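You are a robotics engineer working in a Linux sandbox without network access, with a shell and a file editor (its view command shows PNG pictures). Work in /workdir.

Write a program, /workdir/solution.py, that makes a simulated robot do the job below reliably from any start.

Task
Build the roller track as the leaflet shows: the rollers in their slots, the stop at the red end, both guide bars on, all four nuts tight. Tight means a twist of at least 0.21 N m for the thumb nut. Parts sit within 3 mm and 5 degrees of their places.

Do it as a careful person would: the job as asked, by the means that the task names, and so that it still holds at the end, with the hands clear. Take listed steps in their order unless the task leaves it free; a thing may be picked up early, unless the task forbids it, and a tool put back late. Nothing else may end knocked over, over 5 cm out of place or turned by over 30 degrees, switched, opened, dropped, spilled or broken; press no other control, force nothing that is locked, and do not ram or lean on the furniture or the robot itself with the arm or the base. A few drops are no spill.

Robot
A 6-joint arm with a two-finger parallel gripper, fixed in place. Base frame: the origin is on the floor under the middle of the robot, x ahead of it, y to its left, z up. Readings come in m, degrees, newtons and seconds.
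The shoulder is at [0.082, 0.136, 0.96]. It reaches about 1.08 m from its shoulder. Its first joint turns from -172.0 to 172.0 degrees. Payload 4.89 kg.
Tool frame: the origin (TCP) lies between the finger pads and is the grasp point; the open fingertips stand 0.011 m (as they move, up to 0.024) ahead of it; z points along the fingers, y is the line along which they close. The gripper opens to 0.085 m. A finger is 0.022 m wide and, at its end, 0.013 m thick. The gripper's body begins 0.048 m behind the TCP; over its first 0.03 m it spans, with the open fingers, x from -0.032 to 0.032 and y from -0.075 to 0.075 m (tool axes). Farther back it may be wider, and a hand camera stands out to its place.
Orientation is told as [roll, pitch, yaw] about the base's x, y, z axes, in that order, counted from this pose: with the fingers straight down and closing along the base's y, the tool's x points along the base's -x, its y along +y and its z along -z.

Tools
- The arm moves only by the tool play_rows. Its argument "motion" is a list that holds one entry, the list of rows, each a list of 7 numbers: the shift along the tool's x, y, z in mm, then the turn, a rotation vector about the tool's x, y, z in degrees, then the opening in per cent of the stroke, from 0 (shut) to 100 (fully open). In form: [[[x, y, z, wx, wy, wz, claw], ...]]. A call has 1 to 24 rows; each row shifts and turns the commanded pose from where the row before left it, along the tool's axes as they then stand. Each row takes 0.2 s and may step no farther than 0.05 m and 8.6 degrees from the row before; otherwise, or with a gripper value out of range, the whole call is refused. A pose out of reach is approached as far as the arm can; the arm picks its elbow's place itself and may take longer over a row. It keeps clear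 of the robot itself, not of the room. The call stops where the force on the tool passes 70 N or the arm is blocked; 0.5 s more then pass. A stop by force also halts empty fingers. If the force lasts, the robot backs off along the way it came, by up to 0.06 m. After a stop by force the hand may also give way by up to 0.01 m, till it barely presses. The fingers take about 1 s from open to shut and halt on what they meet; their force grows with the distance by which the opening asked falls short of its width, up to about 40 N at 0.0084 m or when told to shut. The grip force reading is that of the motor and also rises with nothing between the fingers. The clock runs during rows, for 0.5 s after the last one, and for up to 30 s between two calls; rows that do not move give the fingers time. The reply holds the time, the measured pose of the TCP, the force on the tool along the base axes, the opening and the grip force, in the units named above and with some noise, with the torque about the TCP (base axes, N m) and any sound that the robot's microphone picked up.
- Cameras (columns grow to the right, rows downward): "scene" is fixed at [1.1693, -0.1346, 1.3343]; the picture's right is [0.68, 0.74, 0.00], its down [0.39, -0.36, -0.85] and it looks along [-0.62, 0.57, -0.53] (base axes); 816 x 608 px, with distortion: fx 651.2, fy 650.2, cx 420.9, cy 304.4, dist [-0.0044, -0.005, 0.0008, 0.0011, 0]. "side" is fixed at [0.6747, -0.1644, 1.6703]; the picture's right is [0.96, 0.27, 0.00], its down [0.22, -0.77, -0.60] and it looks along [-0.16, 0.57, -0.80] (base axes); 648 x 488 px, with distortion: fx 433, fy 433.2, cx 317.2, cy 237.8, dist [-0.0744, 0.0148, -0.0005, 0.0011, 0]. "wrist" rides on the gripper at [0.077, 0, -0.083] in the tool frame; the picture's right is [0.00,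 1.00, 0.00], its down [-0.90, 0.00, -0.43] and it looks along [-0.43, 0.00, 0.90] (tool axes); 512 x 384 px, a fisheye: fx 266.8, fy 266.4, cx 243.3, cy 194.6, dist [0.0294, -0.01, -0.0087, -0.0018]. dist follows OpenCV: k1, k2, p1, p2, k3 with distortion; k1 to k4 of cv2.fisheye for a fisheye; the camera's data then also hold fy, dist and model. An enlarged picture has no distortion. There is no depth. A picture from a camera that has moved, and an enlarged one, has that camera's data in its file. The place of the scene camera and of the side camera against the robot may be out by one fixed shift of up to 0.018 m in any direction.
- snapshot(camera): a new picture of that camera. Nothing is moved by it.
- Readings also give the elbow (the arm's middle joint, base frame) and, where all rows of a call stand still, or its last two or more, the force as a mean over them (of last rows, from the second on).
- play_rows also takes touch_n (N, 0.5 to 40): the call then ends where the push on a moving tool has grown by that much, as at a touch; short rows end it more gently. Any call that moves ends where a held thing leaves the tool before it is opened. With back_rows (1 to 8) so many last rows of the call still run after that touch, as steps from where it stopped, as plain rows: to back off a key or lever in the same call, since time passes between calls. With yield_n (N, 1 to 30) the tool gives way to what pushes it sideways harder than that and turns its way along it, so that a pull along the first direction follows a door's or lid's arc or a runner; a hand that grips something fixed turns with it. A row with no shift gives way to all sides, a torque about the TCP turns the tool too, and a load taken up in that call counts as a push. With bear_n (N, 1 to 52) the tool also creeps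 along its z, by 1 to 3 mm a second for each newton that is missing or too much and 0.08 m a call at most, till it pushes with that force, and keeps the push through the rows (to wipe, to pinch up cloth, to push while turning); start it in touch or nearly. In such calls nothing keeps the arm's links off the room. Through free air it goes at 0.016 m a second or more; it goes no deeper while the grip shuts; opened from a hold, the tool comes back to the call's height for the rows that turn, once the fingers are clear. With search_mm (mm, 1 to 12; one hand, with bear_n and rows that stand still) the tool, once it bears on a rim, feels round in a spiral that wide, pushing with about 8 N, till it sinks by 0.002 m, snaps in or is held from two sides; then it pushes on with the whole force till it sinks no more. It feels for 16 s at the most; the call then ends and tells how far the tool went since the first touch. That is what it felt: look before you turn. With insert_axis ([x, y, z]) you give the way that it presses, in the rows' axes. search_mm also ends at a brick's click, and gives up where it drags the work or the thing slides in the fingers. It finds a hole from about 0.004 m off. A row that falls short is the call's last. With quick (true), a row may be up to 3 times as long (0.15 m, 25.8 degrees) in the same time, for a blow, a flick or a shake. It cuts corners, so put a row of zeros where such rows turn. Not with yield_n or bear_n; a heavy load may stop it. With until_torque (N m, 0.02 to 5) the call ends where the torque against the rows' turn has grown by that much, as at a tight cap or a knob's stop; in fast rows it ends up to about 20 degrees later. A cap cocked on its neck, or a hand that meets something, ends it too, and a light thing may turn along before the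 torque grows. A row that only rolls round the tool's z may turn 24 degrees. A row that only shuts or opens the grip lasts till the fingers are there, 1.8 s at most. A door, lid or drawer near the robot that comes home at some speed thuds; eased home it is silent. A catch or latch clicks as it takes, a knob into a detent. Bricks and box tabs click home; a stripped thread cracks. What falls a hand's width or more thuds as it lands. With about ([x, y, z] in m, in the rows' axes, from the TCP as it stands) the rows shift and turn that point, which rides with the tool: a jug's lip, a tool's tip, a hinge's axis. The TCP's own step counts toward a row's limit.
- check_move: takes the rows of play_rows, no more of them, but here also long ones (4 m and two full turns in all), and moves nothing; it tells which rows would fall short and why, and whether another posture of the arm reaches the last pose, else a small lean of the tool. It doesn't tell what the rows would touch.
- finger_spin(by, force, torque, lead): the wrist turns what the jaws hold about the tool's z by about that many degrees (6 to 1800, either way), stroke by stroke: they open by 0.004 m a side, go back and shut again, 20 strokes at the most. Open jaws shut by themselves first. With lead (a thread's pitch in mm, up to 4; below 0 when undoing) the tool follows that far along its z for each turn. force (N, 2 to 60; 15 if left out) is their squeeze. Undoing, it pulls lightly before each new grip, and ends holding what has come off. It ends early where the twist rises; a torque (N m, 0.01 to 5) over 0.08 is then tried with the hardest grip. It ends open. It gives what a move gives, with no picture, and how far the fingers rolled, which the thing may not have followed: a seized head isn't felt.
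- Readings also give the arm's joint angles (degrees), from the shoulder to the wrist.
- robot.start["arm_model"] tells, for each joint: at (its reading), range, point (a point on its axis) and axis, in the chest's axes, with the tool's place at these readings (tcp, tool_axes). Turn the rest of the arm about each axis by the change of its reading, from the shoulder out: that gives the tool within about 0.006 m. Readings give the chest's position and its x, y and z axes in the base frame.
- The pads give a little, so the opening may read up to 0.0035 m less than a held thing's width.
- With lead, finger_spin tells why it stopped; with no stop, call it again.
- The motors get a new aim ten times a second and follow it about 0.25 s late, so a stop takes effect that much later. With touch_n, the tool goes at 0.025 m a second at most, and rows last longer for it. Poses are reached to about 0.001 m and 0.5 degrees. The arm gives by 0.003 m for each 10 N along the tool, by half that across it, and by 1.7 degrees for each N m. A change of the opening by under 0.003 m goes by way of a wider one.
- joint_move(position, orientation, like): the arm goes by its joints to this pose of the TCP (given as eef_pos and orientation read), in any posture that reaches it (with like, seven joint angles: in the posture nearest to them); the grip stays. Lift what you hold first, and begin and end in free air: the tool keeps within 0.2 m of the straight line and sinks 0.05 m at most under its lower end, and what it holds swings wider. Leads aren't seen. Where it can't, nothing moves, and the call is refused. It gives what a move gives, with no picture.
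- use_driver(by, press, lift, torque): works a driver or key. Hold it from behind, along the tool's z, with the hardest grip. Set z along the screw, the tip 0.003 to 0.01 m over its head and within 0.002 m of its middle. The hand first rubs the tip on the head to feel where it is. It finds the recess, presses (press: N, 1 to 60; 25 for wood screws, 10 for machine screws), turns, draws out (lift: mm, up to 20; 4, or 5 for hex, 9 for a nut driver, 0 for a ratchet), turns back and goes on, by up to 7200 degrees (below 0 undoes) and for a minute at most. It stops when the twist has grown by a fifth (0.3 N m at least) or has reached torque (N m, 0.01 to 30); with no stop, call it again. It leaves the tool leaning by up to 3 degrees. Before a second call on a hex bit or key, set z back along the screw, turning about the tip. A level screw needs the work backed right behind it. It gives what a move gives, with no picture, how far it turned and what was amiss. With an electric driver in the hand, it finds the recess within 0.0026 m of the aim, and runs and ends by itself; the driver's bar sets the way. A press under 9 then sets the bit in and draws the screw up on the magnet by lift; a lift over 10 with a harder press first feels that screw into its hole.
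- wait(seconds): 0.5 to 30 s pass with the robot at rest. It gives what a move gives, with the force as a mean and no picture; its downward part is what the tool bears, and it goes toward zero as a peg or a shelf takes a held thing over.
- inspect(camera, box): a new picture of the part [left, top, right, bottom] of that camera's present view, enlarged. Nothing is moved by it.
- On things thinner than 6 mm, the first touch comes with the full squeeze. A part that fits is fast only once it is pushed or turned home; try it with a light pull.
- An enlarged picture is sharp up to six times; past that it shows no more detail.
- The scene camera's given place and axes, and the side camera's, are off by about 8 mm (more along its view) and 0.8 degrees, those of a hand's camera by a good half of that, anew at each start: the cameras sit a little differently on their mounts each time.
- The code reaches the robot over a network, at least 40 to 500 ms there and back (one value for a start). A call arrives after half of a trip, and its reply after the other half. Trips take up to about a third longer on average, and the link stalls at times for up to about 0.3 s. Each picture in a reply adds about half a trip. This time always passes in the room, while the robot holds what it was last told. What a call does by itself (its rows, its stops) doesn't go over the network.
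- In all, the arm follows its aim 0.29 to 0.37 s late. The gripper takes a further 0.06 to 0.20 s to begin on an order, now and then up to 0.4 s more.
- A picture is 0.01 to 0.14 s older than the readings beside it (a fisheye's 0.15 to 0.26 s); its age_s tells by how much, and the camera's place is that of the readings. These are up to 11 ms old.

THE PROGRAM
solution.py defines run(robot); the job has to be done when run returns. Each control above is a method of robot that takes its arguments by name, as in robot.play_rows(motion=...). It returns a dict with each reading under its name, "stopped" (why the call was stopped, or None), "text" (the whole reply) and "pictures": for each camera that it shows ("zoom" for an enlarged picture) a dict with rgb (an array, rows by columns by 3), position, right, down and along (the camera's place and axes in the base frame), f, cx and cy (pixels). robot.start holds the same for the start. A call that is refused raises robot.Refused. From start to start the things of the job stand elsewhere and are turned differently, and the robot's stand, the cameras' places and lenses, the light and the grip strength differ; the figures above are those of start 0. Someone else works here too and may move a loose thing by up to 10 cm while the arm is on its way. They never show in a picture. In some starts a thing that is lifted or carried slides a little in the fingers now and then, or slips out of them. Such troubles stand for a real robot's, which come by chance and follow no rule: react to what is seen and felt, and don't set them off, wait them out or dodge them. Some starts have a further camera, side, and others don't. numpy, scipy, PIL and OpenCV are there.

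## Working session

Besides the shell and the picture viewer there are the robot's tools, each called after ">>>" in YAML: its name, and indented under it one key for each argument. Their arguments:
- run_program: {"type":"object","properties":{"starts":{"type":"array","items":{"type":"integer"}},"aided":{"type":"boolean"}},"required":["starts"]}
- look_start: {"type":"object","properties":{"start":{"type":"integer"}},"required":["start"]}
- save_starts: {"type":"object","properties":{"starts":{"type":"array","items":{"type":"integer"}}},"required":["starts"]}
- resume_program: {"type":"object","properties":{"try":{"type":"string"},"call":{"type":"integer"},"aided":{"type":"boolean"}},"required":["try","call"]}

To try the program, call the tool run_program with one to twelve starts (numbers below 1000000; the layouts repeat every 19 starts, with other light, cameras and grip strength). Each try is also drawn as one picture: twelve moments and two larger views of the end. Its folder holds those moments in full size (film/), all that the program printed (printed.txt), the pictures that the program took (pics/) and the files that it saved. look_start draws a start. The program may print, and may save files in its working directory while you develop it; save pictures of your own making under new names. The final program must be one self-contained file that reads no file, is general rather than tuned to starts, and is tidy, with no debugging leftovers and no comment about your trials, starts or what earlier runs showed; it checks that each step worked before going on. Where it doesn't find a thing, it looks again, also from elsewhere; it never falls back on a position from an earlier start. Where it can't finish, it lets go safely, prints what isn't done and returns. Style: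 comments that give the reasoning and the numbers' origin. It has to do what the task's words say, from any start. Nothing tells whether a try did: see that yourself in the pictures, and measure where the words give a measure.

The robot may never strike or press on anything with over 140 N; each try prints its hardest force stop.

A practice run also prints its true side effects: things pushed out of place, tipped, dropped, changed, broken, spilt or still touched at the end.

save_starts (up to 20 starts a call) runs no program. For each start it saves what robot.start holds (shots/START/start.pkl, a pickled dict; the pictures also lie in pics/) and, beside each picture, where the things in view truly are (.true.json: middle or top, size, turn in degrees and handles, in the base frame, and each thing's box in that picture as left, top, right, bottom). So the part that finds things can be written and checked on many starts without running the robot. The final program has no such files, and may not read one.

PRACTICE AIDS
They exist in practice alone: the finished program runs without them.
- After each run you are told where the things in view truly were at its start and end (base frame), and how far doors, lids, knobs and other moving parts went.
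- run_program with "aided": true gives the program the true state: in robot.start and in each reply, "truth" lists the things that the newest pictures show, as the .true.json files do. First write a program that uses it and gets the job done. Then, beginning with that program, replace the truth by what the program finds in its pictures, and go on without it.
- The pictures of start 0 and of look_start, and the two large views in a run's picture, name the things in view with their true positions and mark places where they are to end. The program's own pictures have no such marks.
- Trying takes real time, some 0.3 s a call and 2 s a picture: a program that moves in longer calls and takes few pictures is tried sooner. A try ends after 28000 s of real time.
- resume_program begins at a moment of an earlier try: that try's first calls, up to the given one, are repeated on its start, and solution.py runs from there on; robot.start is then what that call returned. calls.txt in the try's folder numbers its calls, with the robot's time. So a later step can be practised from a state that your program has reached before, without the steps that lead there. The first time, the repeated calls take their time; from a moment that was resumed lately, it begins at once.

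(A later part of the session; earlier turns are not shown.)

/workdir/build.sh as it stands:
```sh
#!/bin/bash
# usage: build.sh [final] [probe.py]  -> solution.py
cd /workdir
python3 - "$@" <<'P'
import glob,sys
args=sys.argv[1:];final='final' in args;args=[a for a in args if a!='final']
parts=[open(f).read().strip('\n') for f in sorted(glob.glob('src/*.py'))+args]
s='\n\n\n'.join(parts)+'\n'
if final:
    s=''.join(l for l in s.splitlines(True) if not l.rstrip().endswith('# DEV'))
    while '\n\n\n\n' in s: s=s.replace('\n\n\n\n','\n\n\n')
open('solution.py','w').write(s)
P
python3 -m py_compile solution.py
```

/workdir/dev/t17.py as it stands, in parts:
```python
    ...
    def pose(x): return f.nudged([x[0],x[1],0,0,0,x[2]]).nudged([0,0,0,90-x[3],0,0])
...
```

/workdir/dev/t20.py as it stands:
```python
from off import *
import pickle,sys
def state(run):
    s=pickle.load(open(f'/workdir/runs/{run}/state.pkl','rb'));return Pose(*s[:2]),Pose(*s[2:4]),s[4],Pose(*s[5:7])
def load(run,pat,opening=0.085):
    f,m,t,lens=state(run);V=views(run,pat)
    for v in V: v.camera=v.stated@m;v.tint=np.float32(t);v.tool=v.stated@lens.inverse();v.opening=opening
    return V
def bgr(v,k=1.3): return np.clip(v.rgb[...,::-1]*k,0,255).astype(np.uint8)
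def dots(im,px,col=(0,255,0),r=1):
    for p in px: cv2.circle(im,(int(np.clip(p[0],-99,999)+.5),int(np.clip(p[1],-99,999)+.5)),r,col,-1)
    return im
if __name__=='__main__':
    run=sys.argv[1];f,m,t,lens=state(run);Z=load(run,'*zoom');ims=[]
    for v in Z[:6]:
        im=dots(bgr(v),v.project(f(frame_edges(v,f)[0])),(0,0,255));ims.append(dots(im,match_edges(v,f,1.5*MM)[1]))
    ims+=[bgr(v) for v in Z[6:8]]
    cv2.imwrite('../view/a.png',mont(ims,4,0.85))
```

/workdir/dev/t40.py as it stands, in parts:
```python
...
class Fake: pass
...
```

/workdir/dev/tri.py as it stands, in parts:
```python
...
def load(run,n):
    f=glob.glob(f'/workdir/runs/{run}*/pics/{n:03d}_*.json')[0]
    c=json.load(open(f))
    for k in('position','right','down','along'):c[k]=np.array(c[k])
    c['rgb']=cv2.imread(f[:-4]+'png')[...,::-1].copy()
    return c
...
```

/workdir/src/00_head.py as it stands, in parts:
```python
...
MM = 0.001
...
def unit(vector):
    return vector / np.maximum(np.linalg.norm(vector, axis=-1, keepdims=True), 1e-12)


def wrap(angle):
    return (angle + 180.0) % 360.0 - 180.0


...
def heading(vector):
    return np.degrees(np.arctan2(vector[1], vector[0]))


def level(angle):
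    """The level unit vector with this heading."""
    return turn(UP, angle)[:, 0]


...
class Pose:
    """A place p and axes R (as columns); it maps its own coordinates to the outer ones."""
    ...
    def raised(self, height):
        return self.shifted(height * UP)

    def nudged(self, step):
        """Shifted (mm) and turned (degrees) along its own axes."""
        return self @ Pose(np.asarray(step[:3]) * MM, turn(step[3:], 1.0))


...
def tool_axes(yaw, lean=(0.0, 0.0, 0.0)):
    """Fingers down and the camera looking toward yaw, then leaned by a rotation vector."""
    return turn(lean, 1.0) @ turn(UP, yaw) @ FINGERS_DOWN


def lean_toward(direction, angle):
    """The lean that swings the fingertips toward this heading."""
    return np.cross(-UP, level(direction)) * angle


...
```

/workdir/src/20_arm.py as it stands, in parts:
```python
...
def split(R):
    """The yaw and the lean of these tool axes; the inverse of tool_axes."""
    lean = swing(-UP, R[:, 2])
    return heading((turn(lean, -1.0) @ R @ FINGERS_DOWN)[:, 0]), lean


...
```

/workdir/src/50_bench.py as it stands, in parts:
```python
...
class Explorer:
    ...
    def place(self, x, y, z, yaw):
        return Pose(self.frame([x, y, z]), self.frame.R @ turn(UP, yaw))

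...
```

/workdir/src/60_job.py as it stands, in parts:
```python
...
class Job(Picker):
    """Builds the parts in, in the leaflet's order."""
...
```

```bash
cd /workdir && cat src/60_job.py; sed -n 20,80p src/25_parts.py
```

```text
# ---------------------------------------------------------------------------- the job

NUT_OPENING = 2 * NUT.half[1] + 10 * MM
NUT_TOP = BAR_TOP + 2 * NUT.half[2]  # when it is screwed down
# The twists (N m) to reach in successive strokes. The task asks for 0.21, and the reading's noise
# may add 0.1. The pads slip at about 0.4, and a stroke in which they do only tightens the nut more.
TWISTS = (0.45, 0.4, 0.35, 0.32)
# Where a part is aimed in successive tries (mm along and across it, degrees): slots and holes take
# it from 2 mm off, so these reach twice as far.
AIMS = [(0, 0, 0), (0, 0, 0), (2, 0, 0), (-2, 0, 0), (0, 0, 0.5), (0, 0, -0.5), (0, 1.6, 0), (0, -1.6, 0)]


class Job(Picker):
    """Builds the parts in, in the leaflet's order."""

    def seat(self, place):
        """Lowers the held part into its place, and lets go."""
        arm, kind = self.arm, self.load.kind
        # It is measured where nothing of its own colour lies behind it.
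        aside = -unit(place.p - self.frame.p) * [1, 1, 0] * (0.06 if kind in (STOP, BAR) else 0.0)
        above = 0.03 if kind is NUT else 0.06
        for x, y, yaw in AIMS:
            self.travel(self.tool_for(place).shifted(aside + above * UP))
            self.measure_load()
            tool = self.tool_for(place.nudged([x, y, 0, 0, 0, yaw]))
            arm.move(tool.raised(above), tool.raised(kind.entry), stride=15 * MM)
            arm.settle(tool.raised(kind.entry))
            arm.feel(tool.raised(-3 * MM), 5)
            log("seat", (arm.pose.p - tool.p) @ self.frame.R / MM, arm.force, np.array(arm.reply["ft_torque"]), arm.reply["stopped"] and "touched")  # DEV
            enough = tool.p[2] + (1.5 if kind is NUT else 4) * MM  # a rim would hold it 7 mm higher
            if kind is NUT and arm.pose.p[2] > enough:  # the bore has only 1 mm of play
                arm.search(3.5 * MM)
                log("search", (arm.pose.p - tool.p) @ self.frame.R / MM, arm.force, arm.reply["stopped"])  # DEV
            elif arm.pose.p[2] > enough:  # it may only be rubbing on a chamfer
                arm.feel(tool, 10)
                log("search", (arm.pose.p - tool.p) @ self.frame.R / MM, arm.force, arm.reply["stopped"])  # DEV
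            if arm.pose.p[2] < enough:
                return self.release()
            arm.move(arm.pose.raised(kind.entry), stride=15 * MM)
        raise Mishap("it does not go into its place")

    def shows(self, view, kind, place):
        """Whether this view shows such a part in this place."""
        if kind is NUT:
            nut = slide_to_ring(view, place)
            log("shows nut", show(nut and place.inverse() @ nut))  # DEV
            return nut is not None and np.linalg.norm(nut.p - place.p) < 4 * MM
        cover = ndimage.binary_erosion(view.cover(place(kind.body)), iterations=2) & ~view.hidden
        filled = ndimage.binary_fill_holes(view.colours[kind.colour])[cover]
        log("shows", kind.name, len(filled), float(filled.mean()))  # DEV
        return len(filled) > 100 and filled.mean() > 0.75

    def sits(self, kind, place):
        """Whether the part just let go lies properly."""
        view = self.close_up(kind, place)
        if kind is not ROLLER:
            return self.shows(view, kind, place)
        # An end that rests on a rail tilts a roller by 4 degrees and lifts it by 6 mm.
        roller, _ = fit_part(kind, [view], place, [3, 3, 6, 0.01, 4, 3])
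        log("sits roller", show(roller and place.inverse() @ roller))  # DEV
        return (roller is not None and np.all(np.abs(place.local(roller.p)) < [6 * MM, 3 * MM, 6 * MM])
                and np.linalg.norm(swing(roller.R[:, 0], place.R[:, 0])) < 3)

    def over_stud(self, place, tips, yaw):
        """The tool upright round a nut, its tips at this height; yaw 0 shuts along the frame."""
        x, y, _ = self.frame.local(place.p)
        point = self.frame([x, y, tips + tip_reach(2 * NUT.half[1])])
        tools = [Pose(point, tool_axes(heading(self.frame.R[:, 1]) + yaw + half)) for half in (0, 180)]
        return min(tools, key=lambda tool: abs(self.arm.posture(tool)[1]))

    def come_down(self, place):
        """Lowers the open fingers deep round the nut on a stud; gives the tool's pose there.

        A stroke from there keeps to the quarter turn in which the fingers clear the stop.
        """
        yaw = 45 * np.sign(self.frame.local(place.p)[1]) + STROKE / 2
        tool = self.over_stud(place, BAR_TOP + 3 * MM, yaw)
        self.arm.grip(NUT_OPENING)
        self.travel(tool.raised(0.03))
        self.arm.feel(tool, 4)
        if self.arm.pose.p[2] - tool.p[2] > 3 * MM:
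            raise Mishap("the fingers do not go round it")
        return tool

    def run_down(self, tool):
        """Spins a nut down until it meets the bar; that takes six turns."""
        self.arm.settle(tool)
        for _ in range(7 * 360 // STROKE):
            if self.arm.spin(NUT_OPENING, 0.15):
                break
            log("spin", (self.arm.pose.p - tool.p) @ self.frame.R / MM, self.true_nut(tool))  # DEV

    def true_nut(self, place):  # DEV
        return [(t["centre"][2], t["yaw"]) for t in self.arm.reply.get("truth", []) if t["name"] == "thumb nut" and np.linalg.norm(t["centre"] - place.p) < 0.03]  # DEV

    def turn_tight(self, tool):
        """Turns a nut on slowly; says if the twist was reached."""
        arm, tight = self.arm, False
        for twist in TWISTS:
            arm.settle(tool)
            arm.grip(0.0)
            if not self.holds(NUT):
                raise Mishap("it is not on its stud")
            tight = arm.turn_until(48, twist)
            log("turn", twist, tight, wrap(split(tool.R)[0] - split(arm.pose.R)[0]), arm.reply["finger_force"], self.true_nut(tool))  # DEV
            arm.play([[0, 0, 0, 0, 0, 2]] * 6)  # the hand springs back a little at the stop
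            arm.grip(NUT_OPENING)
            if tight:
                break
        arm.back_off(30 * MM)
        return tight

    def nut_top(self, place):
        """How high the top of a nut is, by touch."""
        tool = self.over_stud(place, NUT_TOP, 0)
        self.arm.grip(0.0)
        self.travel(tool.raised(0.02))
        self.arm.feel(tool.raised(-3 * MM), 3)
        top = self.frame.local(self.arm.pose.p)[2] - tip_reach(0.0)
        self.arm.back_off(30 * MM)
        log("nut top", top / MM, self.true_nut(place))  # DEV
        return top

    def tighten(self, place):
        """A nut is tight only if it also lies on the bar: a jammed one resists just as well."""
        log("START", self.true_nut(place))  # DEV
        for _ in range(5):
            tool = self.come_down(place)
            self.run_down(tool)
            if self.turn_tight(tool) and abs(self.nut_top(place) - NUT_TOP) < 1 * MM:
                return
        raise Failure("a thumb nut does not go tight")

    def empty_hand(self):
        arm = self.arm
        arm.play([np.zeros(6)] * 3)
        if self.load is not None and arm.width > 5 * MM:
            kind = self.load.kind
            self.loose.get(kind, []).append(self.set_down())
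        self.load = None
        arm.grip(max(arm.width + 6 * MM, arm.claw / 100 * FULL_OPENING))
        arm.move(self.aloft(arm.pose), stride=15 * MM)

    def build_in(self, kind, place):
        set_on = place.raised(THREAD_START - BAR_TOP) if kind is NUT else place
        seated = False
        for attempt in range(8):
            try:
                if attempt:
                    self.empty_hand()
                    self.survey()  # wherever the part is now, it has to be found again
                if not (seated and kind is NUT and self.nut_top(place) > NUT_TOP - 2 * MM):
                    seated = False
                    self.fetch(kind, place)
                    self.seat(set_on)
                    seated = True
                    if not self.sits(kind, set_on):
                        raise Mishap("it does not sit in its place")
                if kind is NUT:
                    self.tighten(place)
                log("BUILT", kind.name, self.arm.reply["time_s"])  # DEV
                return self.built.append((kind, place))
            except Mishap as mishap:
                log("MISHAP", str(mishap)[:50], show(self.frame.inverse() @ self.arm.pose), self.arm.width / MM, self.arm.reply["time_s"])  # DEV
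                print(f"Beginning again with a {kind.name}: {mishap}")
        raise Failure(f"a {kind.name} could not be built in")

    def look_over(self):
        """Looks at all that is built in, and strikes off what is no longer in its place."""
        self.arm.grip(FULL_OPENING)
        views = [self.look_at([x, 0, BAR_TOP], 0.24, 0, 14) for x in (-0.135, 0, 0.135)]
        self.built = [(kind, place) for kind, place in self.built if self.shows(
            min(views, key=lambda view: np.linalg.norm(view.camera.p - place.p)), kind, place)]

    def steps(self):
        """The parts and their places, in the leaflet's order."""
        # Each four rollers go in from the middle outward, so none is carried over the others.
        steps = [(ROLLER, self.place(x, 0, AXLE, 90)) for x in (*SLOT_X[3::-1], *SLOT_X[4:8])]
        steps += [(STOP, self.place(SLOT_X[8], 0, STOP_TOP - STOP.half[2], 90))]
        steps += [(BAR, self.place(0, y, BAR_TOP - BAR.half[2], 0)) for y in (-RAIL_Y, RAIL_Y)]
        return steps + [(NUT, self.place(x, y, NUT_TOP - NUT.half[2], 0))
                        for x in (STUD_X, -STUD_X) for y in (RAIL_Y, -RAIL_Y)]

    def build(self):
        self.find_frame()
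        self.survey()
        steps = self.steps()
        for _ in range(3):  # the rollers and the stop are looked over before the bars lock them in
            for step in steps[:9]:
                if step not in self.built:
                    self.build_in(*step)
            self.look_over()
            if len(self.built) == 9:
                break
        else:
            raise Failure("the parts do not stay in their slots")
        for step in steps[9:]:
            self.build_in(*step)
        self.look_over()
        if len(self.built) < len(steps):
            raise Failure("the last look does not show every part in its place")

    def give_up(self, reason):
        missing = [kind.name for kind in [ROLLER] * 8 + [STOP] + [BAR] * 2 + [NUT] * 4]
        for kind, _ in self.built:
            missing.remove(kind.name)
        print(f"Not finished: {reason}. Still to be built in: {', '.join(missing)}.")
        log("FAILED", reason)  # DEV
        if self.frame is not None:
            with suppress(Failure, Mishap, self.robot.Refused):
                self.empty_hand()


def run(robot):
    job = Job(robot)
    try:
        job.build()
    except (Failure, Mishap, robot.Refused) as reason:
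        job.give_up(reason)
            -2 * MM, (0, 20 * MM, 40 * MM), 30, 24, 17 * MM)
# The fingers must come down between two rollers, which lie 45 mm apart.
BAR = Kind("guide bar", "yellow", box((-200, 200), (-10, 10), (-8, 8)) * MM, np.array([200, 10, 8]) * MM,
           -5 * MM, (67.5 * MM, 112.5 * MM), 0, 0, 33 * MM)
# A nut is as dark as the frame and the fingers, so it is known by the brass ring in its top.
NUT = Kind("thumb nut", "brass", cylinder(4.5 * MM, 0, 2) + 9 * MM * UP, np.array([14, 14, 9]) * MM,
           -4 * MM, (0,), 50, 0, 11 * MM)
KNOB = cylinder(13.5 * MM, 6 * MM, 2) + 3 * MM * UP  # a nut's black knob,
COLLAR = cylinder(8 * MM, 3 * MM, 2) - 6 * MM * UP  # and the brass collar under it
# A nut that has fallen may rest on the rims of both, on its side or upside down.
NUT_ATTITUDES = [turn(UP, yaw) @ turn((0, 1, 0), tilt) for tilt in range(0, 181, 45)
                 for yaw in range(0, 360, 15 if tilt % 180 else 360)]
NUT_MATCH = 680  # mm2; a nut in full view gives about 900, shaded wood up to 600
# The stop or a bar may fall on its side. Its axes then still have z up.
TIPPED = {STOP: Kind("end stop", "red", STOP.body[:, [0, 2, 1]], STOP.half[[0, 2, 1]],
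                     -3 * MM, STOP.grips, 30, 0),
          BAR: Kind("guide bar", "yellow", BAR.body[:, [0, 2, 1]], BAR.half[[0, 2, 1]],
                    3 * MM, (0, 40 * MM, 80 * MM), 0, 0)}


def upright(pose):
    return pose.R[2, 2] > 0.99


def righting_pitch(axis):
    """The hand's pitch at which a held nut with this axis (tool's axes) stands most upright.

    Gives also the tilt that is left. Beyond these pitches the camera or the palm meets the bench.
    """
    pitch = np.degrees(np.arctan2(axis[0], -axis[2]))
    return np.clip(pitch, -25, 50), abs(pitch - np.clip(pitch, -25, 50))


def strips(view, colour, height, length, width):
    """Straight strips of this colour, taken to lie at this height."""
    labels, count = ndimage.label(view.colours[colour])
    found = []
    for label in np.flatnonzero(np.bincount(labels.ravel())[1:] > 120) + 1:
        pixels = np.argwhere(labels == label)[:, ::-1]
        points = view.at_height(pixels[::1 + len(pixels) // 3000], height)[:, :2]
        points = points[np.linalg.norm(points - view.camera.p[:2], axis=1) < 2.5]
        enough = max(40, len(points) // 6)
        while len(points) > enough:  # parts that touch make one patch: peel them off in turn
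            best = np.zeros(len(points), bool)
            for angle in range(0, 180, 2):
                across = points @ level(angle)[:2]
                order = np.sort(across)
                start = order[np.argmax(np.searchsorted(order, order + width) - np.arange(len(order)))]
                if np.sum((across >= start) & (across < start + width)) > best.sum():
                    best = (across >= start) & (across < start + width)
            middle = points[best].mean(axis=0)
            axis = np.linalg.svd(points[best] - middle, full_matrices=False)[2][0]
            along, across = (points - middle) @ axis, (points - middle) @ [-axis[1], axis[0]]
            low, high = np.percentile(along[best], [0.3, 99.7])
            if 0.4 * length < high - low < 1.5 * length and across[best].std() > 3.5 * MM:
                middle += axis * (low + high) / 2
                found.append(Pose([*middle, height], turn(UP, heading(axis))))
            points = points[~best & (np.abs(across) > 0.7 * width)]
    return found
```

```bash
cd /workdir && cat src/40_room.py src/50_bench.py; cat dev/t45.py dev/p_dry.py dev/p_resume.py
```

```text
# ---------------------------------------------------------------------------- what is in the way

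LEAFLET_SIZE, LEAFLET_LEAN = np.array([0.42, 0.297]), 26.0  # an A3 sheet on a stand


def grid(xs, ys, z, spacing):
    """Points all over a level rectangle."""
    lines = [np.linspace(low, high, 2 + int((high - low) / spacing)) for low, high in (xs, ys)]
    return box(*lines, (z,))


def on_sheet(sheet, eye, rays):
    """How far inside the leaflet's rim these rays from the eye meet its plane."""
    eye, rays = sheet.local(eye), rays @ sheet.R
    met = eye[:2] - rays[:, :2] * eye[2] / np.minimum(rays[:, 2:], -0.01)
    return np.min(LEAFLET_SIZE / 2 - np.abs(met), axis=1)


def find_leaflet(views, frame):
    """The pose of the sheet that best covers the paper in the views, or None where none does."""
    def sheet(x):
        foot = frame.nudged([x[0], x[1], 0, 0, 0, x[2]]).nudged([0, 0, 0, 90 - LEAFLET_LEAN, 0, 0])
        return foot.nudged([0, LEAFLET_SIZE[1] / 2 / MM, 0, 0, 0, 0])

    def covered(x, blur):
        depth = np.concatenate([on_sheet(sheet(x), view.camera.p, ray) for view, ray in zip(views, rays)])
        return 0.5 + 0.5 * np.tanh(depth / blur)

    rays, paper = [], []
    for view in views:
        mask = ndimage.binary_opening(view.colours["paper"], iterations=2)
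        pixels = np.argwhere(~view.hidden[::4, ::4])[:, ::-1] * 4
        rays.append(view.rays(pixels))
        paper.append(ndimage.binary_fill_holes(widened(mask, 1))[pixels[:, 1], pixels[:, 0]])
    paper, x = np.concatenate(paper), [0.0, 300.0, 0.0]  # it is sought behind the frame
    for blur in (60 * MM, 20 * MM, 6 * MM):
        x = least_squares(lambda x: covered(x, blur) - paper, x).x
    inside = covered(x, MM) > 0.5
    return sheet(x) if inside.sum() > 200 and paper[inside].mean() > 0.4 else None


def find_bench_end(view, frame):
    """Where along the frame the bench's colour gives way to the wall's, beyond the plain end."""
    xs = np.arange(-0.8, -0.4, 2 * MM)
    points = frame(box(xs, np.arange(-0.1, 0.35, 5 * MM), (0,)).reshape(len(xs), -1, 3))
    colour = np.log(sample(view.balanced, view.project(points)) + 6)
    hue, seen = colour[..., 2] - colour[..., 0], view.sees(points)
    steps = np.abs(hue[:-4] - hue[4:]) > 0.04
    both = seen[:-4] & seen[4:]
    across = np.sum(steps & both, axis=1) / np.maximum(both.sum(axis=1), 30)
    return xs[2 + np.argmax(across)]  # only the bench's end runs right across


def top_of(kind, pose):
    """Points all over the top of the box round a part."""
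    corners = pose(box(*np.outer(kind.half, (-1, 1))))
    flat = Pose(pose.p, turn(UP, heading(pose.R[:, 0])))
    high = flat.local(corners).max(axis=0)
    return flat(grid((-high[0], high[0]), (-high[1], high[1]), high[2], 4 * MM))


def clearance(points, opening):
    """The gap between the hand and points in the tool's axes; negative where they are inside.

    Each block of the hand reaches back without end, which covers its way in as well.
    """
    inner, tip = opening / 2 / MM, tip_reach(opening) / MM
    blocks = np.array([(-11, 11, inner, inner + 13, tip),  # x from, x to, y from, y to, z to
                       (-19, 19, 0, inner + 38, tip - 32),  # the fingers' links, found by touch
                       (-19, 19, 0, 72, -36),  # their knuckles
                       (-41, 41, 0, 45, -45),  # the palm
                       (-62, 0, 0, 28, -62),  # the plug at the side
                       (0, 108, 0, 20, -66)]) * MM  # the camera
    x, y, z = points[:, :1], np.abs(points[:, 1:2]), points[:, 2:]
    gaps = [blocks[:, 0] - x, x - blocks[:, 1], blocks[:, 2] - y, y - blocks[:, 3], z - blocks[:, 4]]
    return np.max(gaps, axis=0).min(initial=1.0)


@dataclass
class Grasp:
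    tool: Pose
    opening: float
    cost: float


def grasps(kind, part, bench):
    """The ways to grip a part, the plainest first."""
    found = []
    width = 2 * kind.half[1]
    fallen = kind is NUT and not upright(part)
    axes = turn(UP, heading(part.R[:, 1]) - 90) if fallen else part.R
    yaws = range(0, 360, 15) if kind is NUT and abs(part.R[2, 2]) > 0.99 else (0, 180)
    pitches = [pitch for pitch in range(-25 if fallen else -15, 51, 5) if abs(pitch) <= kind.pitch]
    rolls = [roll for roll in (0, -8, 8, -12, 12, -16, 16, -24, 24) if abs(roll) <= kind.roll]
    # The camera stands on the tool's +x side, and there it has to see an end, or a bar's hole.
    shifts = [(side * grip, rank * (2 + side)) for rank, grip in enumerate(kind.grips)
              for side in ((-1,) if kind is BAR or grip == 0 else (-1, 1))]
    for yaw, pitch, roll, (shift, rank), gap in itertools.product(yaws, pitches, rolls, shifts, (6, 3)):
        R = axes @ turn(UP, yaw) @ FINGERS_DOWN @ turn((0, 1, 0), pitch) @ turn((1, 0, 0), roll)
        opening = width + 2 * gap * MM + (kind is STOP) * kind.half[2] * np.sin(np.radians(abs(roll)))
        # The tool's axis passes through the middle of what the pads hold: a roller's axle.
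        pivot = 0.0 if kind is ROLLER else (kind.half[2] + kind.tips) / 2
        along = axes @ turn(UP, yaw)[:, 0] * shift
        tips = part([0, 0, pivot]) + along + (pivot - kind.tips) / np.cos(np.radians(pitch)) * R[:, 2]
        lowest = tips[2] - abs(R[2, 0]) * FINGER_HALF_WIDTH - abs(R[2, 1]) * (opening / 2 + FINGER_THICKNESS)
        short = max(0.0, bench + 2.5 * MM - lowest) / -R[2, 2]
        if short < (3.5 * MM if kind is ROLLER else 12 * MM):
            cost = rank + abs(pitch) / 6 + abs(roll) / 3 + (6 - gap) / 2 + short / MM / 2
            if fallen:  # it is to be set down again as nearly upright as can be
                cost += righting_pitch(part.R[:, 2] @ R)[1] / 2
            found.append(Grasp(Pose(tips - (tip_reach(opening) + short) * R[:, 2], R), opening, cost))
    return sorted(found, key=lambda grasp: grasp.cost)
# ---------------------------------------------------------------------------- knowing the bench

CARRY_HEIGHT = 0.15  # of the TCP over the bench: a held part clears the nuts on their studs
LANE = np.array([[-0.3, -0.1], [0.45, 0.09]])  # over the frame, clear of the leaflet and the wall
# Place along the frame, height, yaw and lean: both ends from near by with the hand turned both
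# ways give the frame's direction; the high and the leaned views give the camera's tilt.
CALIBRATION_VIEWS = [(0, 0.34, 0, 0), (0, 0.34, -90, -15), (-0.12, 0.18, -90, 0), (0.1, 0.18, -90, 0),
                     (0.1, 0.24, 0, -15), (-0.1, 0.24, 0, -15),
                     (-0.1, 0.18, 90, 0), (0.12, 0.18, 90, 0), (0, 0.34, 90, -15)]
# The spots that a survey looks at, and the hand's yaw there.
STATIONS = [(0.40, 0.0, -45), (0.30, 0.28, -15), (0.0, 0.2, 0), (-0.30, 0.28, 25), (-0.40, 0.0, 45), (0, -0.02, 0)]


def log(*words):  # DEV
    with open("log.txt", "a") as file:  # DEV
        print(*[np.round(w, 2) if isinstance(w, (float, np.ndarray)) else w for w in words], file=file)  # DEV


def show(pose):  # DEV
    return "None" if pose is None else f"{np.round(pose.p / MM, 1).tolist()} {np.round(Rotation.from_matrix(pose.R).as_euler('xyz', degrees=True), 1).tolist()}".replace(",", "")  # DEV


@dataclass
class Load:
    kind: Kind
    held: Pose  # its pose in the tool's axes
    origin: Pose  # where it lay


class Explorer:
    """Moves the hand about the bench, and finds the frame, the parts and what is in the way."""

    def __init__(self, robot):
        self.robot, self.arm = robot, Arm(robot)
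        self.frame = self.leaflet = self.bench_end = None
        self.views = []  # those of the last survey
        self.loose = {}  # for each kind, the rough poses of the parts not yet built in
        self.built = []  # (kind, place)
        self.bumps = NOWHERE  # where the fingers met something that was not seen
        self.load = None  # what is in the hand

    def place(self, x, y, z, yaw):
        return Pose(self.frame([x, y, z]), self.frame.R @ turn(UP, yaw))

    def aloft(self, pose):
        """The pose backed off along the fingers to the carrying height."""
        rise = max(0.0, self.frame.p[2] + CARRY_HEIGHT - pose.p[2])
        return self.arm.within_reach(pose.shifted(pose.R[:, 2] * rise / pose.R[2, 2]))

    def into_lane(self, pose):
        """The way from a pose to the lane."""
        x, y, z = self.frame.local(pose.p)
        way = [np.clip([x, y], *LANE)]
        if self.load is not None and self.load.kind is NUT:  # it could fall between the rollers
            beyond = np.sign(x) * max(abs(way[0][0]), RAIL_HALF_LENGTH + 25 * MM)
            way = [(way[0][0], 0.125)] if y > 0 else [(beyond, y), (beyond, 0.125)]
        return [self.arm.within_reach(Pose(self.frame([*spot, z]), pose.R)) for spot in way]

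    def travel(self, target):
        """Goes up, along the lane, where alone the hand turns, and down to the target."""
        start, end = self.aloft(self.arm.pose), self.aloft(target)
        turned = Rotation.from_matrix(start.R.T @ end.R).magnitude()
        nearby = np.linalg.norm(end.p - start.p) < 0.09 and turned < 0.3
        way = [] if nearby else self.into_lane(start) + self.into_lane(end)[::-1]
        self.arm.move(start, *way, end, target)

    def viewpoint(self, point, height, yaw, slant):
        """Whence the camera sees a point in the frame's axes; yaw 0 looks across the frame."""
        pose = self.arm.vantage(self.frame(point), height, heading(self.frame.R[:, 1]) + yaw, slant)
        return self.arm.within_reach(pose)

    def look_at(self, point, height, yaw, slant):
        self.travel(self.viewpoint(point, height, yaw, slant))
        return self.arm.picture()

    def search_frame(self):
        """Looks where the scene camera shows red and yellow, then all round."""
        arm = self.arm
        picture = self.robot.start["pictures"]["scene"]
        scene = View(picture, np.median(picture["rgb"], axis=(0, 1)) / np.median(picture["rgb"]))
        points = scene.at_height(np.argwhere(scene.colours["red"] | scene.colours["yellow"])[:, ::-1],
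                                 BENCH_HEIGHT) - arm.shoulder
        points = points[np.linalg.norm(points, axis=1) < 1.0]
        hint = heading(np.median(points, axis=0) if len(points) else arm.pose.p)
        for aside in (0, 25, -25, 50, -50, 75, -75):
            spot = np.array([*arm.shoulder[:2], BENCH_HEIGHT]) + 0.55 * level(hint + aside)
            pose = arm.vantage(spot, 0.42, hint + aside, slant=12)
            arm.move(arm.pose.raised(max(0.0, pose.p[2] - arm.pose.p[2])), pose)
            self.frame = spot_frame(arm.picture())
            if self.frame is not None:
                view = self.look_at([0, 0, 0], 0.34, 0, 10)
                self.frame = spot_frame(view)
            if self.frame is not None:
                bays = self.frame(box((-0.11, -0.06, 0.06, 0.11), (-0.04, 0.04), (0,)))
                tint = np.median(sample(view.rgb, view.project(bays)[None])[0], axis=0)
                arm.tint = tint / tint[1]
                return
        raise Failure("the track's frame was not found")

    def feel_bench_height(self):
        """Touches the red cross piece, which the frame holds at a known height."""
        x, _, top = CROSS_PIECES[-1]
        self.arm.grip(0.0)
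        above = Pose(self.frame([x, 0, top + 0.05]), tool_axes(heading(self.frame.R[:, 1])))
        self.travel(above)
        if not self.arm.feel(above.raised(-0.06), 3):
            raise Failure("the frame is not where it was seen")
        return self.arm.pose.p[2] - tip_reach(0.0) - top

    def find_frame(self):
        arm = self.arm
        for _ in range(3):
            self.search_frame()
            across, views = heading(self.frame.R[:, 1]), []
            for x, height, yaw, lean in CALIBRATION_VIEWS:
                arm.move(arm.vantage(self.frame([x, 0, 0]), height, across + yaw, 0, lean))
                self.robot.wait(seconds=0.5)  # the last joint creeps after a turn
                views.append(arm.close_up(arm.pose([0, 0, 0.5]), 170))
            bench = self.feel_bench_height()
            self.frame, arm.mount, agreement = calibrate(views, self.frame, bench)
            arm.grip(FULL_OPENING)
            log("frame", show(self.frame), "mount", show(arm.mount), agreement)  # DEV
            import pickle  # DEV
            pickle.dump((self.frame.p, self.frame.R, arm.mount.p, arm.mount.R, arm.tint, arm.lens.p, arm.lens.R), open("state.pkl", "wb"))  # DEV
            if agreement > 0.45:
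                return
            arm.mount = ORIGIN
        raise Failure("the frame could not be measured")

    def sightings(self, view, kind, closely=False):
        """The loose parts of a kind in a view: not drawn ones, built-in ones or the frame's own."""
        def taken_for(pose, place):  # a higher thing shows on the same ray
            aside = np.abs(place.local(on_ray(view, pose, place.p[2]).p)[:2])
            parallel = kind is NUT or abs(pose.R[:, 0] @ place.R[:, 0]) > 0.99
            return parallel and np.all(aside < kind.half[:2] + [0, 2 * MM])

        fixed = [place for other, place in self.built if other is kind]
        if kind is STOP:
            fixed.append(self.place(SLOT_X[-1], 0, SLOT_FLOOR / 2, 90))
        found = sight(view, kind, self.frame.p[2] + (20 * MM if kind is ROLLER else kind.half[2]))
        if kind is NUT and closely:  # a nut that has fallen over shows no ring
            for nut in fallen_nuts(view, self.frame.p[2] + kind.half[2]):
                if not any(same_part(kind, nut, other) for other in found):
                    found.append(nut)
        found = [pose for pose in found if not any(taken_for(pose, place) for place in fixed)
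                 and np.linalg.norm(pose.p - self.arm.shoulder) < 1.2]
        if self.leaflet is None:
            return found
        return [pose for pose in found
                if on_sheet(self.leaflet, view.camera.p, unit(pose.p - view.camera.p)[None]) < 0]

    def survey(self):
        """Looks over the whole bench for the loose parts and for what stands in the way."""
        self.arm.grip(FULL_OPENING)
        self.views = [self.look_at([x, y, 0], 0.36, yaw, 22) for x, y, yaw in STATIONS]
        self.leaflet = find_leaflet(self.views[1:4], self.frame)
        self.bench_end = find_bench_end(self.views[4], self.frame)
        self.bumps = NOWHERE
        for kind in (ROLLER, STOP, BAR, NUT):
            found = [(np.linalg.norm(pose.p - view.camera.p), pose)
                     for view in self.views for pose in self.sightings(view, kind)]
            self.loose[kind] = []
            for _, pose in sorted(found, key=lambda entry: entry[0]):  # the nearest view is best
                if not any(same_part(kind, pose, other) for other in self.loose[kind]):
                    self.loose[kind].append(pose)
        log("survey", [len(v) for v in self.loose.values()], "end", self.bench_end, self.leaflet and show(self.frame.inverse() @ self.leaflet))  # DEV

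    def close_search(self, kind):
        """Goes over the bench from near by, the middle first, and gives what may be such a part."""
        spots = box(np.arange(-0.44, 0.7, 0.22), (-0.1, 0.12, 0.32), (0,))
        for spot in sorted(spots, key=lambda spot: np.linalg.norm(spot - [0.1, 0.1, 0])):
            obstacles = self.fixtures()
            for height, yaw in itertools.product((0.26, 0.36), (0, -60, 60)):
                pose = self.viewpoint(spot, height, yaw, 10)
                if self.arm.reaches(pose) and clearance(pose.local(obstacles), FULL_OPENING) > 25 * MM:
                    self.arm.grip(FULL_OPENING)
                    self.travel(pose)
                    seen = self.sightings(self.arm.picture(), kind, closely=True)
                    yield from (part for part in seen if np.linalg.norm(part.p - self.frame(spot)) < 0.2)
                    break

    def candidates(self, kind, place):
        """Where a part of this kind may lie: the known places, then what further looks show."""
        def rank(pose):  # what lies in the frame is in the way; the outer bar makes room
            x, y, _ = np.abs(self.frame.local(pose.p))
            if x < RAIL_HALF_LENGTH + 20 * MM and y < RAIL_Y + RAIL_HALF_WIDTH:
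                return -1.0
            return -y if kind is BAR else np.linalg.norm(pose.p - place.p)

        for look in range(3):
            if look:
                self.survey()
            while self.loose[kind]:
                yield self.loose[kind].pop(int(np.argmin([rank(pose) for pose in self.loose[kind]])))
            if look:
                yield from self.close_search(kind)

    def fixtures(self):
        """Points on top of the frame and what is built in, and on the wall and the leaflet."""
        teeth, crosses = frame_boxes()
        points = [self.frame(grid(face[:2], face[2:4], face[4], 4 * MM)) for face in teeth + crosses]
        points += [self.frame(box((-STUD_X, STUD_X), (-RAIL_Y, RAIL_Y), (STUD_TOP,))), self.bumps]
        points += [top_of(*entry) for entry in self.built]
        wall = grid((0, 0.4), (-0.3, 0.6), self.bench_end - 12 * MM, 10 * MM)  # it is 15 mm behind
        points.append(self.frame(wall[:, ::-1]))
        if self.leaflet is not None:
            points.append(self.leaflet(grid(*np.outer(LEAFLET_SIZE / 2, (-1, 1)), 0, 10 * MM)))
        return np.vstack(points)

    def obstacles(self, kind, part, view=None):
        """Points on top of all that stands round a part; with a view, also of the loose parts."""
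        points = [self.fixtures()]
        if view is not None:
            known = np.zeros(view.hidden.shape, np.uint8)
            for other, pose in [(kind, part), *self.built]:
                view.paint(known, pose(other.body * 1.05))
            for other in (ROLLER, STOP, BAR):
                mask = ndimage.binary_erosion(view.colours[other.colour]) & ~widened(known, 4)
                pixels = np.argwhere(mask[::3, ::3])[:, ::-1] * 3
                middle = part.p[2] if kind is other is ROLLER else self.frame.p[2] + other.half[2]
                points.append(view.at_height(pixels, middle) + other.half[2] * UP)
            points += [nut(NUT.body * [3, 3, 1]) for nut in self.sightings(view, NUT)
                       if not same_part(NUT, nut, on_ray(view, part, nut.p[2]))]
        points = np.vstack(points)
        return points[np.linalg.norm(points[:, :2] - part.p[:2], axis=1) < 0.25]

    def woodwork(self, part, view):
        """Points on top of what the wooden holders and the rack may fill round a part.

        They are up to 50 mm high, but not where any view shows the bare bench through a point.
        """
        if part.p[2] > self.frame.p[2] + 23 * MM:  # a roller in its holder has room enough
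            return NOWHERE
        near, heights = np.arange(-0.12, 0.12, 5 * MM), np.arange(50, 10, -5) * MM
        points = [*part.p[:2], self.frame.p[2]] + box(near, near, heights)
        filled = shown_as("wood", points, [view]) & ~shown_as("bare", points, self.views)
        filled = filled.reshape(-1, len(heights))
        tops = points.reshape(len(filled), -1, 3)[np.arange(len(filled)), np.argmax(filled, axis=1)]
        return tops[filled.any(axis=1)]
from t40 import *
import os
runs={}
for d in sorted(glob.glob('../runs/0[2-3]*_start*')):
    if os.path.exists(d+'/state.pkl'): runs[int(d.split('start')[1])%19]=d.split('/')[-1]
J=[]
for k,run in sorted(runs.items()):
    r=Fake();r.start=pickle.load(open(f"/workdir/shots/{k}/start.pkl","rb"));job=Job(r);job.frame=state(run)[0];J.append(job)
for xc in (15,60):
  for ang in (-45,-40,-35):
    o=[]
    for job in J:
        arm=job.arm;flat=job.place(xc*MM,-0.07,0.0565,ang)
        R=tool_axes(heading(flat.R[:,0]),lean_toward(heading(flat.R[:,1]),75))
        tool=Pose(flat([62*MM,0,5*MM])-0.069*R[:,2],R)
        f,l,s=arm.posture(tool);w=tool([0,0,-arm.hand_length])-arm.shoulder
        o.append((l,np.hypot(*w[:2]),np.degrees(np.arccos(R[:,2]@level(f+90))),arm.span-s))
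    o=np.array(o);print(xc,ang,o.min(0),o.max(0))
def run(robot):
    import pickle, glob
    here = [d for d in glob.glob("/workdir/runs/037_start*") if np.allclose(json_pos(d), robot.start["pictures"]["scene"]["position"], atol=1e-3)][0]
    job = resumed(robot, here.split("/")[-1], 0); arm = job.arm
    arm.move(arm.pose.raised(0.03))
    for xc in (60, 15):
        flat = job.place(xc * MM, -70 * MM, ROLLER_TOP + STOP.half[1], -45)
        opening, R = 46 * MM, tool_axes(heading(flat.R[:, 0]), lean_toward(heading(flat.R[:, 1]), 75))
        tool = Pose(flat([62 * MM, 0, 5 * MM]) - tip_reach(2 * STOP.half[1]) * R[:, 2], R)
        ready = tool.nudged([0, 0, -45, 0, 0, 0])
        high = Pose(job.frame([0.1, -0.04, 0.17]), tool_axes(heading(flat.R[:, 0])))
        arm.grip(opening); job.travel(high)
        try:
            arm.move(ready.raised(0.09), ready, stride=25 * MM)
            log(xc, "ready", show(ready.inverse() @ arm.pose), arm.reply["joint angles"], arm.force)
            job.take(STOP, tool, opening)
            log(xc, "tool", show(tool.inverse() @ arm.pose), arm.force)
            arm.move(arm.pose.raised(0.08), high, stride=25 * MM)
        except Mishap as m:
            log(xc, "MISHAP", m, show(ready.inverse() @ arm.pose), arm.reply["joint angles"])
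            arm.move(arm.pose.raised(0.08), high, stride=25 * MM)


def json_pos(d):
    import json
    return json.load(open(d + "/pics/000_scene.json"))["position"]
def resumed(robot, run, count, claw=100.0):
    import pickle
    s = pickle.load(open(f"/workdir/runs/{run}/state.pkl", "rb"))
    first = pickle.load(open(f"/workdir/shots/{int(run.split('start')[1]) % 19}/start.pkl", "rb"))
    class Wrapped:
        start = first
        def __getattr__(self, name): return getattr(robot, name)
    job = Job(Wrapped())
    arm = job.arm
    arm._note(robot.start); arm.claw = claw
    job.frame, arm.mount, arm.tint, arm.lens = Pose(*s[:2]), Pose(*s[2:4]), s[4], Pose(*s[5:7])
    arm.rim = View(robot.snapshot(camera="wrist")["pictures"]["wrist"])
    job.bench_end = -0.54
    places = job.steps()
    job.built = places[:count]
    job.places = places
    pickle.dump(s, open("state.pkl", "wb"))
    return job


def true_near(job, name, point, radius=0.05):
    reply = job.robot.snapshot(camera="wrist")
    return [(np.round(job.frame.local(t["centre"]) / MM).tolist(), t["yaw"], t["tilt"]) for t in reply.get("truth", [])
            if t["name"] == name and np.linalg.norm(np.array(t["centre"]) - point) < radius]
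```

```bash
cd /workdir && for d in runs/040_*; do echo $d; cat $d/log.txt; done; cat dev/t40.py; cat dev/p_stop.py dev/p_stop1.py; python3 - <<'E'
import pickle
s=pickle.load(open('shots/5/start.pkl','rb'))
import numpy as np
np.set_printoptions(precision=3,suppress=True)
for k,v in s['arm_model'].items(): print(k,np.array(v) if not isinstance(v,str) else v)
print(s['chest position'])
E
```

```text
runs/040_start100
60 MISHAP a move fell short [30.6 104.0 35.9] [40.0 0.1 0.2] [24.9, -13.3, 0.0, 157.6, 176.7, 103.8, 111.0]
15 MISHAP a move fell short [13.8 106.8 51.1] [39.4 0.1 0.2] [30.8, -12.0, 0.0, 157.3, 177.0, 107.2, 116.0]
runs/040_start105
60 MISHAP a move fell short [22.4 99.6 21.9] [30.4 0.2 0.1] [20.3, 2.9, 0.0, 157.8, 203.5, 103.9, 104.8]
15 MISHAP a move fell short [8.8 102.3 33.4] [30.1 -0.1 0.3] [26.8, 3.2, 0.0, 157.5, 202.3, 108.6, 110.1]
runs/040_start106
60 MISHAP a move fell short [19.6 97.9 17.7] [27.1 0.1 0.2] [58.9, 0.4, 0.0, 157.6, 187.9, 129.4, 138.0]
runs/040_start110
60 MISHAP a move fell short [26.5 102.4 31.3] [36.7 -0.3 0.1] [39.4, -9.8, 0.0, 157.3, 178.9, 113.3, 123.1]
from t20 import *
import re,time,solution as S
S.log=lambda *a:None
class Fake: pass
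def offline(run):
    r=Fake();r.start=pickle.load(open(f"/workdir/shots/{int(run.split('start')[1])%19}/start.pkl","rb"))
    job=Job(r);job.frame,job.arm.mount,job.arm.tint,job.arm.lens=state(run);job.bench_end=-0.54
    W=load(run,'*wrist',0.06)
    for v in W[3:9]: v.opening=0.085
    job.views=W[3:9];job.leaflet=find_leaflet(job.views[1:4],job.frame)
    return job,W[9:]
if __name__=='__main__':
  ims=[]
  for run in sys.argv[1:]:
    job,W=offline(run);K={'roller':ROLLER,'end stop':STOP,'guide bar':BAR,'thumb nut':NUT};steps=job.steps();n=0
    for l in open(f'../runs/{run}/log.txt'):
        if l.startswith('BUILT'): n+=1
        m=re.match(r'locate (.*) True \[.*?\] \[.*?\] \[(.*?)\] \[(.*?)\]',l)
        if not m: continue
        kind=K[m[1]];part=job.frame@Pose(np.array(m[2].split(),float)*MM,Rotation.from_euler('xyz',np.array(m[3].split(),float),degrees=True).as_matrix())
        job.built=steps[:n]
        i=next((i for i,v in enumerate(W) if np.linalg.norm((v.tool.p-part.p)[:2])<0.14 and v.tool.p[2]<0.9),None)
        if i is None: continue
        v=W[i];W=W[i+2:];job.arm.pose=v.tool
        t0=time.time();ob=job.obstacles(kind,part,v);wood=job.woodwork(part,v)
        a=job.plan(kind,part,ob);t1=time.time();b=job.plan(kind,part,ob,wood);t2=time.time()
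        if a is None: continue
        ga,gb=[clearance(g.tool.local(wood),g.opening)/MM for g in (a,b)]
        if ga<2: print(run,v.name,kind.name,m[2],len(wood),'%.1f %.1fs'%(t1-t0,t2-t1),'gap %.1f -> %.1f'%(ga,gb),'same' if a.cost==b.cost else show(part.inverse()@b.tool)+' %d'%(b.opening/MM))
        if ga<2 and a.cost!=b.cost and len(ims)<12: ims.append(dots(bgr(v),v.project(wood[::2]),r=0))
  if ims: cv2.imwrite('../view/a.png',mont(ims,4,0.7))
def stop_truth(job):
    reply = job.robot.snapshot(camera="side" if "side" in job.robot.start["pictures"] and 0 else "scene")
    return [(np.round(job.frame.local(t["centre"]) / MM).tolist(), t["yaw"], t["tilt"]) for t in reply.get("truth", []) if t["name"] == "end stop"]


def knock_over(job, side):
    arm = job.arm
    job.fetch(STOP, job.places[8][1])
    rest, tool = job.landing()
    tilted = rest @ Pose([0, 0, 4 * MM], turn((1, 0, 0), 32 * side)) @ job.load.held.inverse()
    job.travel(tilted.raised(0.02)); arm.feel(tilted.raised(-0.01), 3)
    arm.grip(60 * MM); job.load = None; arm.back_off(60 * MM)
    log("KNOCKED", stop_truth(job))
def run(robot):
    job = resumed(robot, "037_start102", 8, claw=36); arm = job.arm
    down = job.set_down
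    def set_down():
        log("before set down", stop_truth(job), arm.width / MM); job.close_up(STOP, None); r = down(); log("after", stop_truth(job)); return r
    take = job.take
    def take2(kind, tool, opening):
        if tool.R[2, 2] > -0.5: log("side", stop_truth(job), arm.reply["joint angles"]); arm.picture()
        r = take(kind, tool, opening)
        if tool.R[2, 2] > -0.5: log("side took", r, arm.width / MM, arm.force, stop_truth(job)); arm.picture()
        return r
    job.set_down, job.take = set_down, take2
    job.survey()
    for side in (1, -1):
        knock_over(job, side)
        job.survey()
    job.build_in(*job.places[8])
at [70.58  6.79  0.   87.28 94.07 90.   70.57]
range [[-170.  170.]
 [ -95.  112.]
 [   0.    0.]
 [   2.  164.]
 [ -66.  273.]
 [-170.  170.]
 [-175.  175.]]
point [[ 0.06   0.     0.   ]
 [-0.07   0.046  0.   ]
 [-0.07   0.046  0.   ]
 [ 0.07   0.05   0.422]
 [ 0.2    0.418  0.394]
 [ 0.08   0.461  0.394]
 [ 0.114  0.555  0.294]]
axis [[ 0.     0.     1.   ]
 [-0.943  0.333  0.   ]
 [ 0.     0.     0.   ]
 [-0.943  0.333  0.   ]
 [ 0.943 -0.333  0.   ]
 [-0.333 -0.943  0.   ]
 [ 0.     0.    -1.   ]]
slides [False False False False False False False]
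tcp [0.114 0.555 0.152]
tool_axes [[-1. -0.  0.]
 [-0.  1.  0.]
 [ 0.  0. -1.]]
[0.0, -0.0001, 0.96]
```

```bash
cd /workdir && ./build.sh && cd dev && cat > t46.py <<'E'
from t40 import *
import os
runs={}
for d in sorted(glob.glob('../runs/0[2-3]*_start*')):
    if os.path.exists(d+'/state.pkl'): runs[int(d.split('start')[1])%19]=d.split('/')[-1]
J=[]
for k,run in sorted(runs.items()):
    r=Fake();r.start=pickle.load(open(f"/workdir/shots/{k}/start.pkl","rb"));job=Job(r);job.frame=state(run)[0];job.k=k;J.append(job)
def inner(arm,pose):
    wrist = pose([0, 0, -arm.hand_length]) - arm.shoulder
    radius = max(np.hypot(*wrist[:2]), 2 * arm.sideways)
    first = heading(wrist) - np.degrees(np.arcsin(arm.sideways / radius))
    link = unit(np.cross(pose.R[:, 2], level(first + 90)))
    return arm.shoulder+wrist - arm.wrist_link * link, arm.shoulder+wrist - arm.sideways * level(first + 90) - arm.wrist_link * link, np.degrees(np.arccos(pose.R[:,2]@level(first+90))), np.hypot(*wrist[:2])
def inner2(arm,pose):
    wrist = pose([0, 0, -arm.hand_length]) - arm.shoulder
    radius = max(np.hypot(*wrist[:2]), 1.01 * arm.sideways)
    first = heading(wrist) - np.degrees(np.arcsin(arm.sideways / radius))
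    link = unit(np.cross(pose.R[:, 2], level(first + 90)))
    i=wrist - arm.sideways * level(first + 90) - arm.wrist_link * link
    return np.linalg.norm(i), np.degrees(np.arccos(pose.R[:,2]@level(first+90))), -heading(pose.R.T @ -link), arm.shoulder+wrist - arm.wrist_link * link, np.hypot(*wrist[:2])
def path(ts,n=10):
    out=[]
    for a,b in zip(ts,ts[1:]):
        (y,l),(y2,l2)=split(a.R),split(b.R)
        for s in np.linspace(0,1,n): out.append(Pose(a.p+s*(b.p-a.p),tool_axes(y+s*wrap(y2-y),l+s*(l2-l))))
    return out
if __name__=='__main__':
  for job in J:
    arm=job.arm;print(job.k,np.round(job.frame.p[:2],2),round(heading(job.frame.R[:,0])),end=' | ')
    for xc in (60,15,-30,-75,-120):
        flat=job.place(xc*MM,-0.07,0.0565,-45)
        R=tool_axes(heading(flat.R[:,0]),lean_toward(heading(flat.R[:,1]),75))
        tool=Pose(flat([62*MM,0,5*MM])-0.024*R[:,2],R);ready=tool.nudged([0,0,-45,0,0,0])
        high=Pose(flat([62*MM,0.08,0.11]),tool_axes(heading(flat.R[:,0])))
        P=[inner2(arm,p) for p in path([high,Pose(high.p,R),ready.raised(0.07),ready,tool])]
        print('%d %d-%d j6 %d r%d'%(min(p[0] for p in P)*1000,min(p[1] for p in P),max(p[1] for p in P),max(abs(p[2]) for p in P),min(p[4] for p in P)*1000),end=' | ')
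    print()
E
python3 t46.py
```

```text
0 [0.46 0.44] -45 | 255 90-134 j6 109 r301 | 272 90-142 j6 114 r325 | 290 90-150 j6 120 r353 | 309 90-155 j6 126 r384 | 328 90-160 j6 137 r415 | 
1 [0.53 0.44] -45 | 288 90-125 j6 106 r329 | 299 90-133 j6 111 r344 | 314 90-140 j6 115 r364 | 331 90-147 j6 120 r389 | 350 90-152 j6 125 r416 | 
2 [0.46 0.44] -45 | 253 90-134 j6 109 r300 | 270 90-142 j6 114 r323 | 288 90-149 j6 119 r351 | 307 90-155 j6 126 r382 | 326 90-159 j6 137 r414 | 
3 [0.49 0.48] -45 | 300 90-134 j6 111 r346 | 315 90-141 j6 116 r366 | 333 90-147 j6 121 r391 | 351 90-153 j6 125 r419 | 371 90-157 j6 131 r450 | 
4 [0.42 0.48] -45 | 272 90-143 j6 115 r327 | 291 90-150 j6 120 r355 | 310 90-156 j6 127 r386 | 329 90-160 j6 138 r418 | 350 90-163 j6 152 r450 | 
5 [0.35 0.34] -45 | 133 90-136 j6 106 r182 | 151 90-151 j6 119 r214 | 161 90-160 j6 138 r246 | 176 90-164 j6 163 r278 | 204 90-164 j6 178 r310 | 
6 [0.39 0.37] -45 | 168 90-135 j6 105 r217 | 188 90-147 j6 114 r248 | 205 90-156 j6 127 r280 | 220 90-161 j6 143 r312 | 241 90-164 j6 164 r344 | 
7 [0.35 0.48] -45 | 251 90-154 j6 123 r323 | 269 90-159 j6 136 r355 | 288 90-163 j6 151 r387 | 315 90-164 j6 169 r419 | 345 90-164 j6 179 r451 | 
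8 [0.39 0.37] -45 | 169 90-135 j6 105 r218 | 189 90-147 j6 114 r249 | 206 90-156 j6 127 r281 | 221 90-161 j6 144 r313 | 242 90-164 j6 164 r345 | 
9 [0.53 0.44] -45 | 287 90-125 j6 106 r328 | 298 90-133 j6 111 r343 | 313 90-140 j6 115 r363 | 330 90-147 j6 120 r387 | 349 90-152 j6 125 r415 | 
10 [0.42 0.34] -45 | 147 90-117 j6 98 r189 | 167 90-133 j6 104 r215 | 186 90-146 j6 113 r246 | 204 90-155 j6 125 r277 | 219 90-161 j6 142 r309 | 
11 [0.28 0.41] -45 | 163 90-161 j6 144 r253 | 182 90-164 j6 169 r284 | 209 90-164 j6 179 r316 | 236 90-164 j6 179 r348 | 267 90-164 j6 179 r380 | 
12 [0.53 0.44] -45 | 287 90-125 j6 106 r329 | 299 90-133 j6 111 r344 | 314 90-140 j6 115 r364 | 331 90-147 j6 120 r389 | 350 90-152 j6 125 r416 | 
13 [0.49 0.48] -45 | 300 90-134 j6 111 r346 | 316 90-141 j6 116 r367 | 333 90-147 j6 121 r391 | 352 90-153 j6 126 r419 | 371 90-157 j6 131 r450 | 
14 [0.46 0.37] -45 | 191 90-121 j6 101 r233 | 207 90-133 j6 106 r254 | 226 90-143 j6 111 r281 | 244 90-151 j6 119 r312 | 262 90-157 j6 131 r343 | 
15 [0.31 0.37] -45 | 153 90-152 j6 121 r217 | 162 90-160 j6 140 r249 | 178 90-164 j6 166 r281 | 207 90-164 j6 179 r313 | 233 90-164 j6 178 r345 | 
16 [0.42 0.34] -45 | 147 90-117 j6 98 r189 | 166 90-133 j6 104 r214 | 186 90-146 j6 113 r245 | 203 90-155 j6 125 r277 | 218 90-161 j6 141 r308 | 
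17 [0.35 0.41] -45 | 189 90-148 j6 115 r251 | 206 90-156 j6 128 r283 | 221 90-162 j6 145 r315 | 243 90-164 j6 166 r347 | 273 90-164 j6 179 r378 | 
18 [0.46 0.44] -45 | 254 90-134 j6 109 r301 | 271 90-142 j6 114 r324 | 289 90-149 j6 120 r352 | 308 90-155 j6 126 r383 | 327 90-159 j6 137 r415 | 
```

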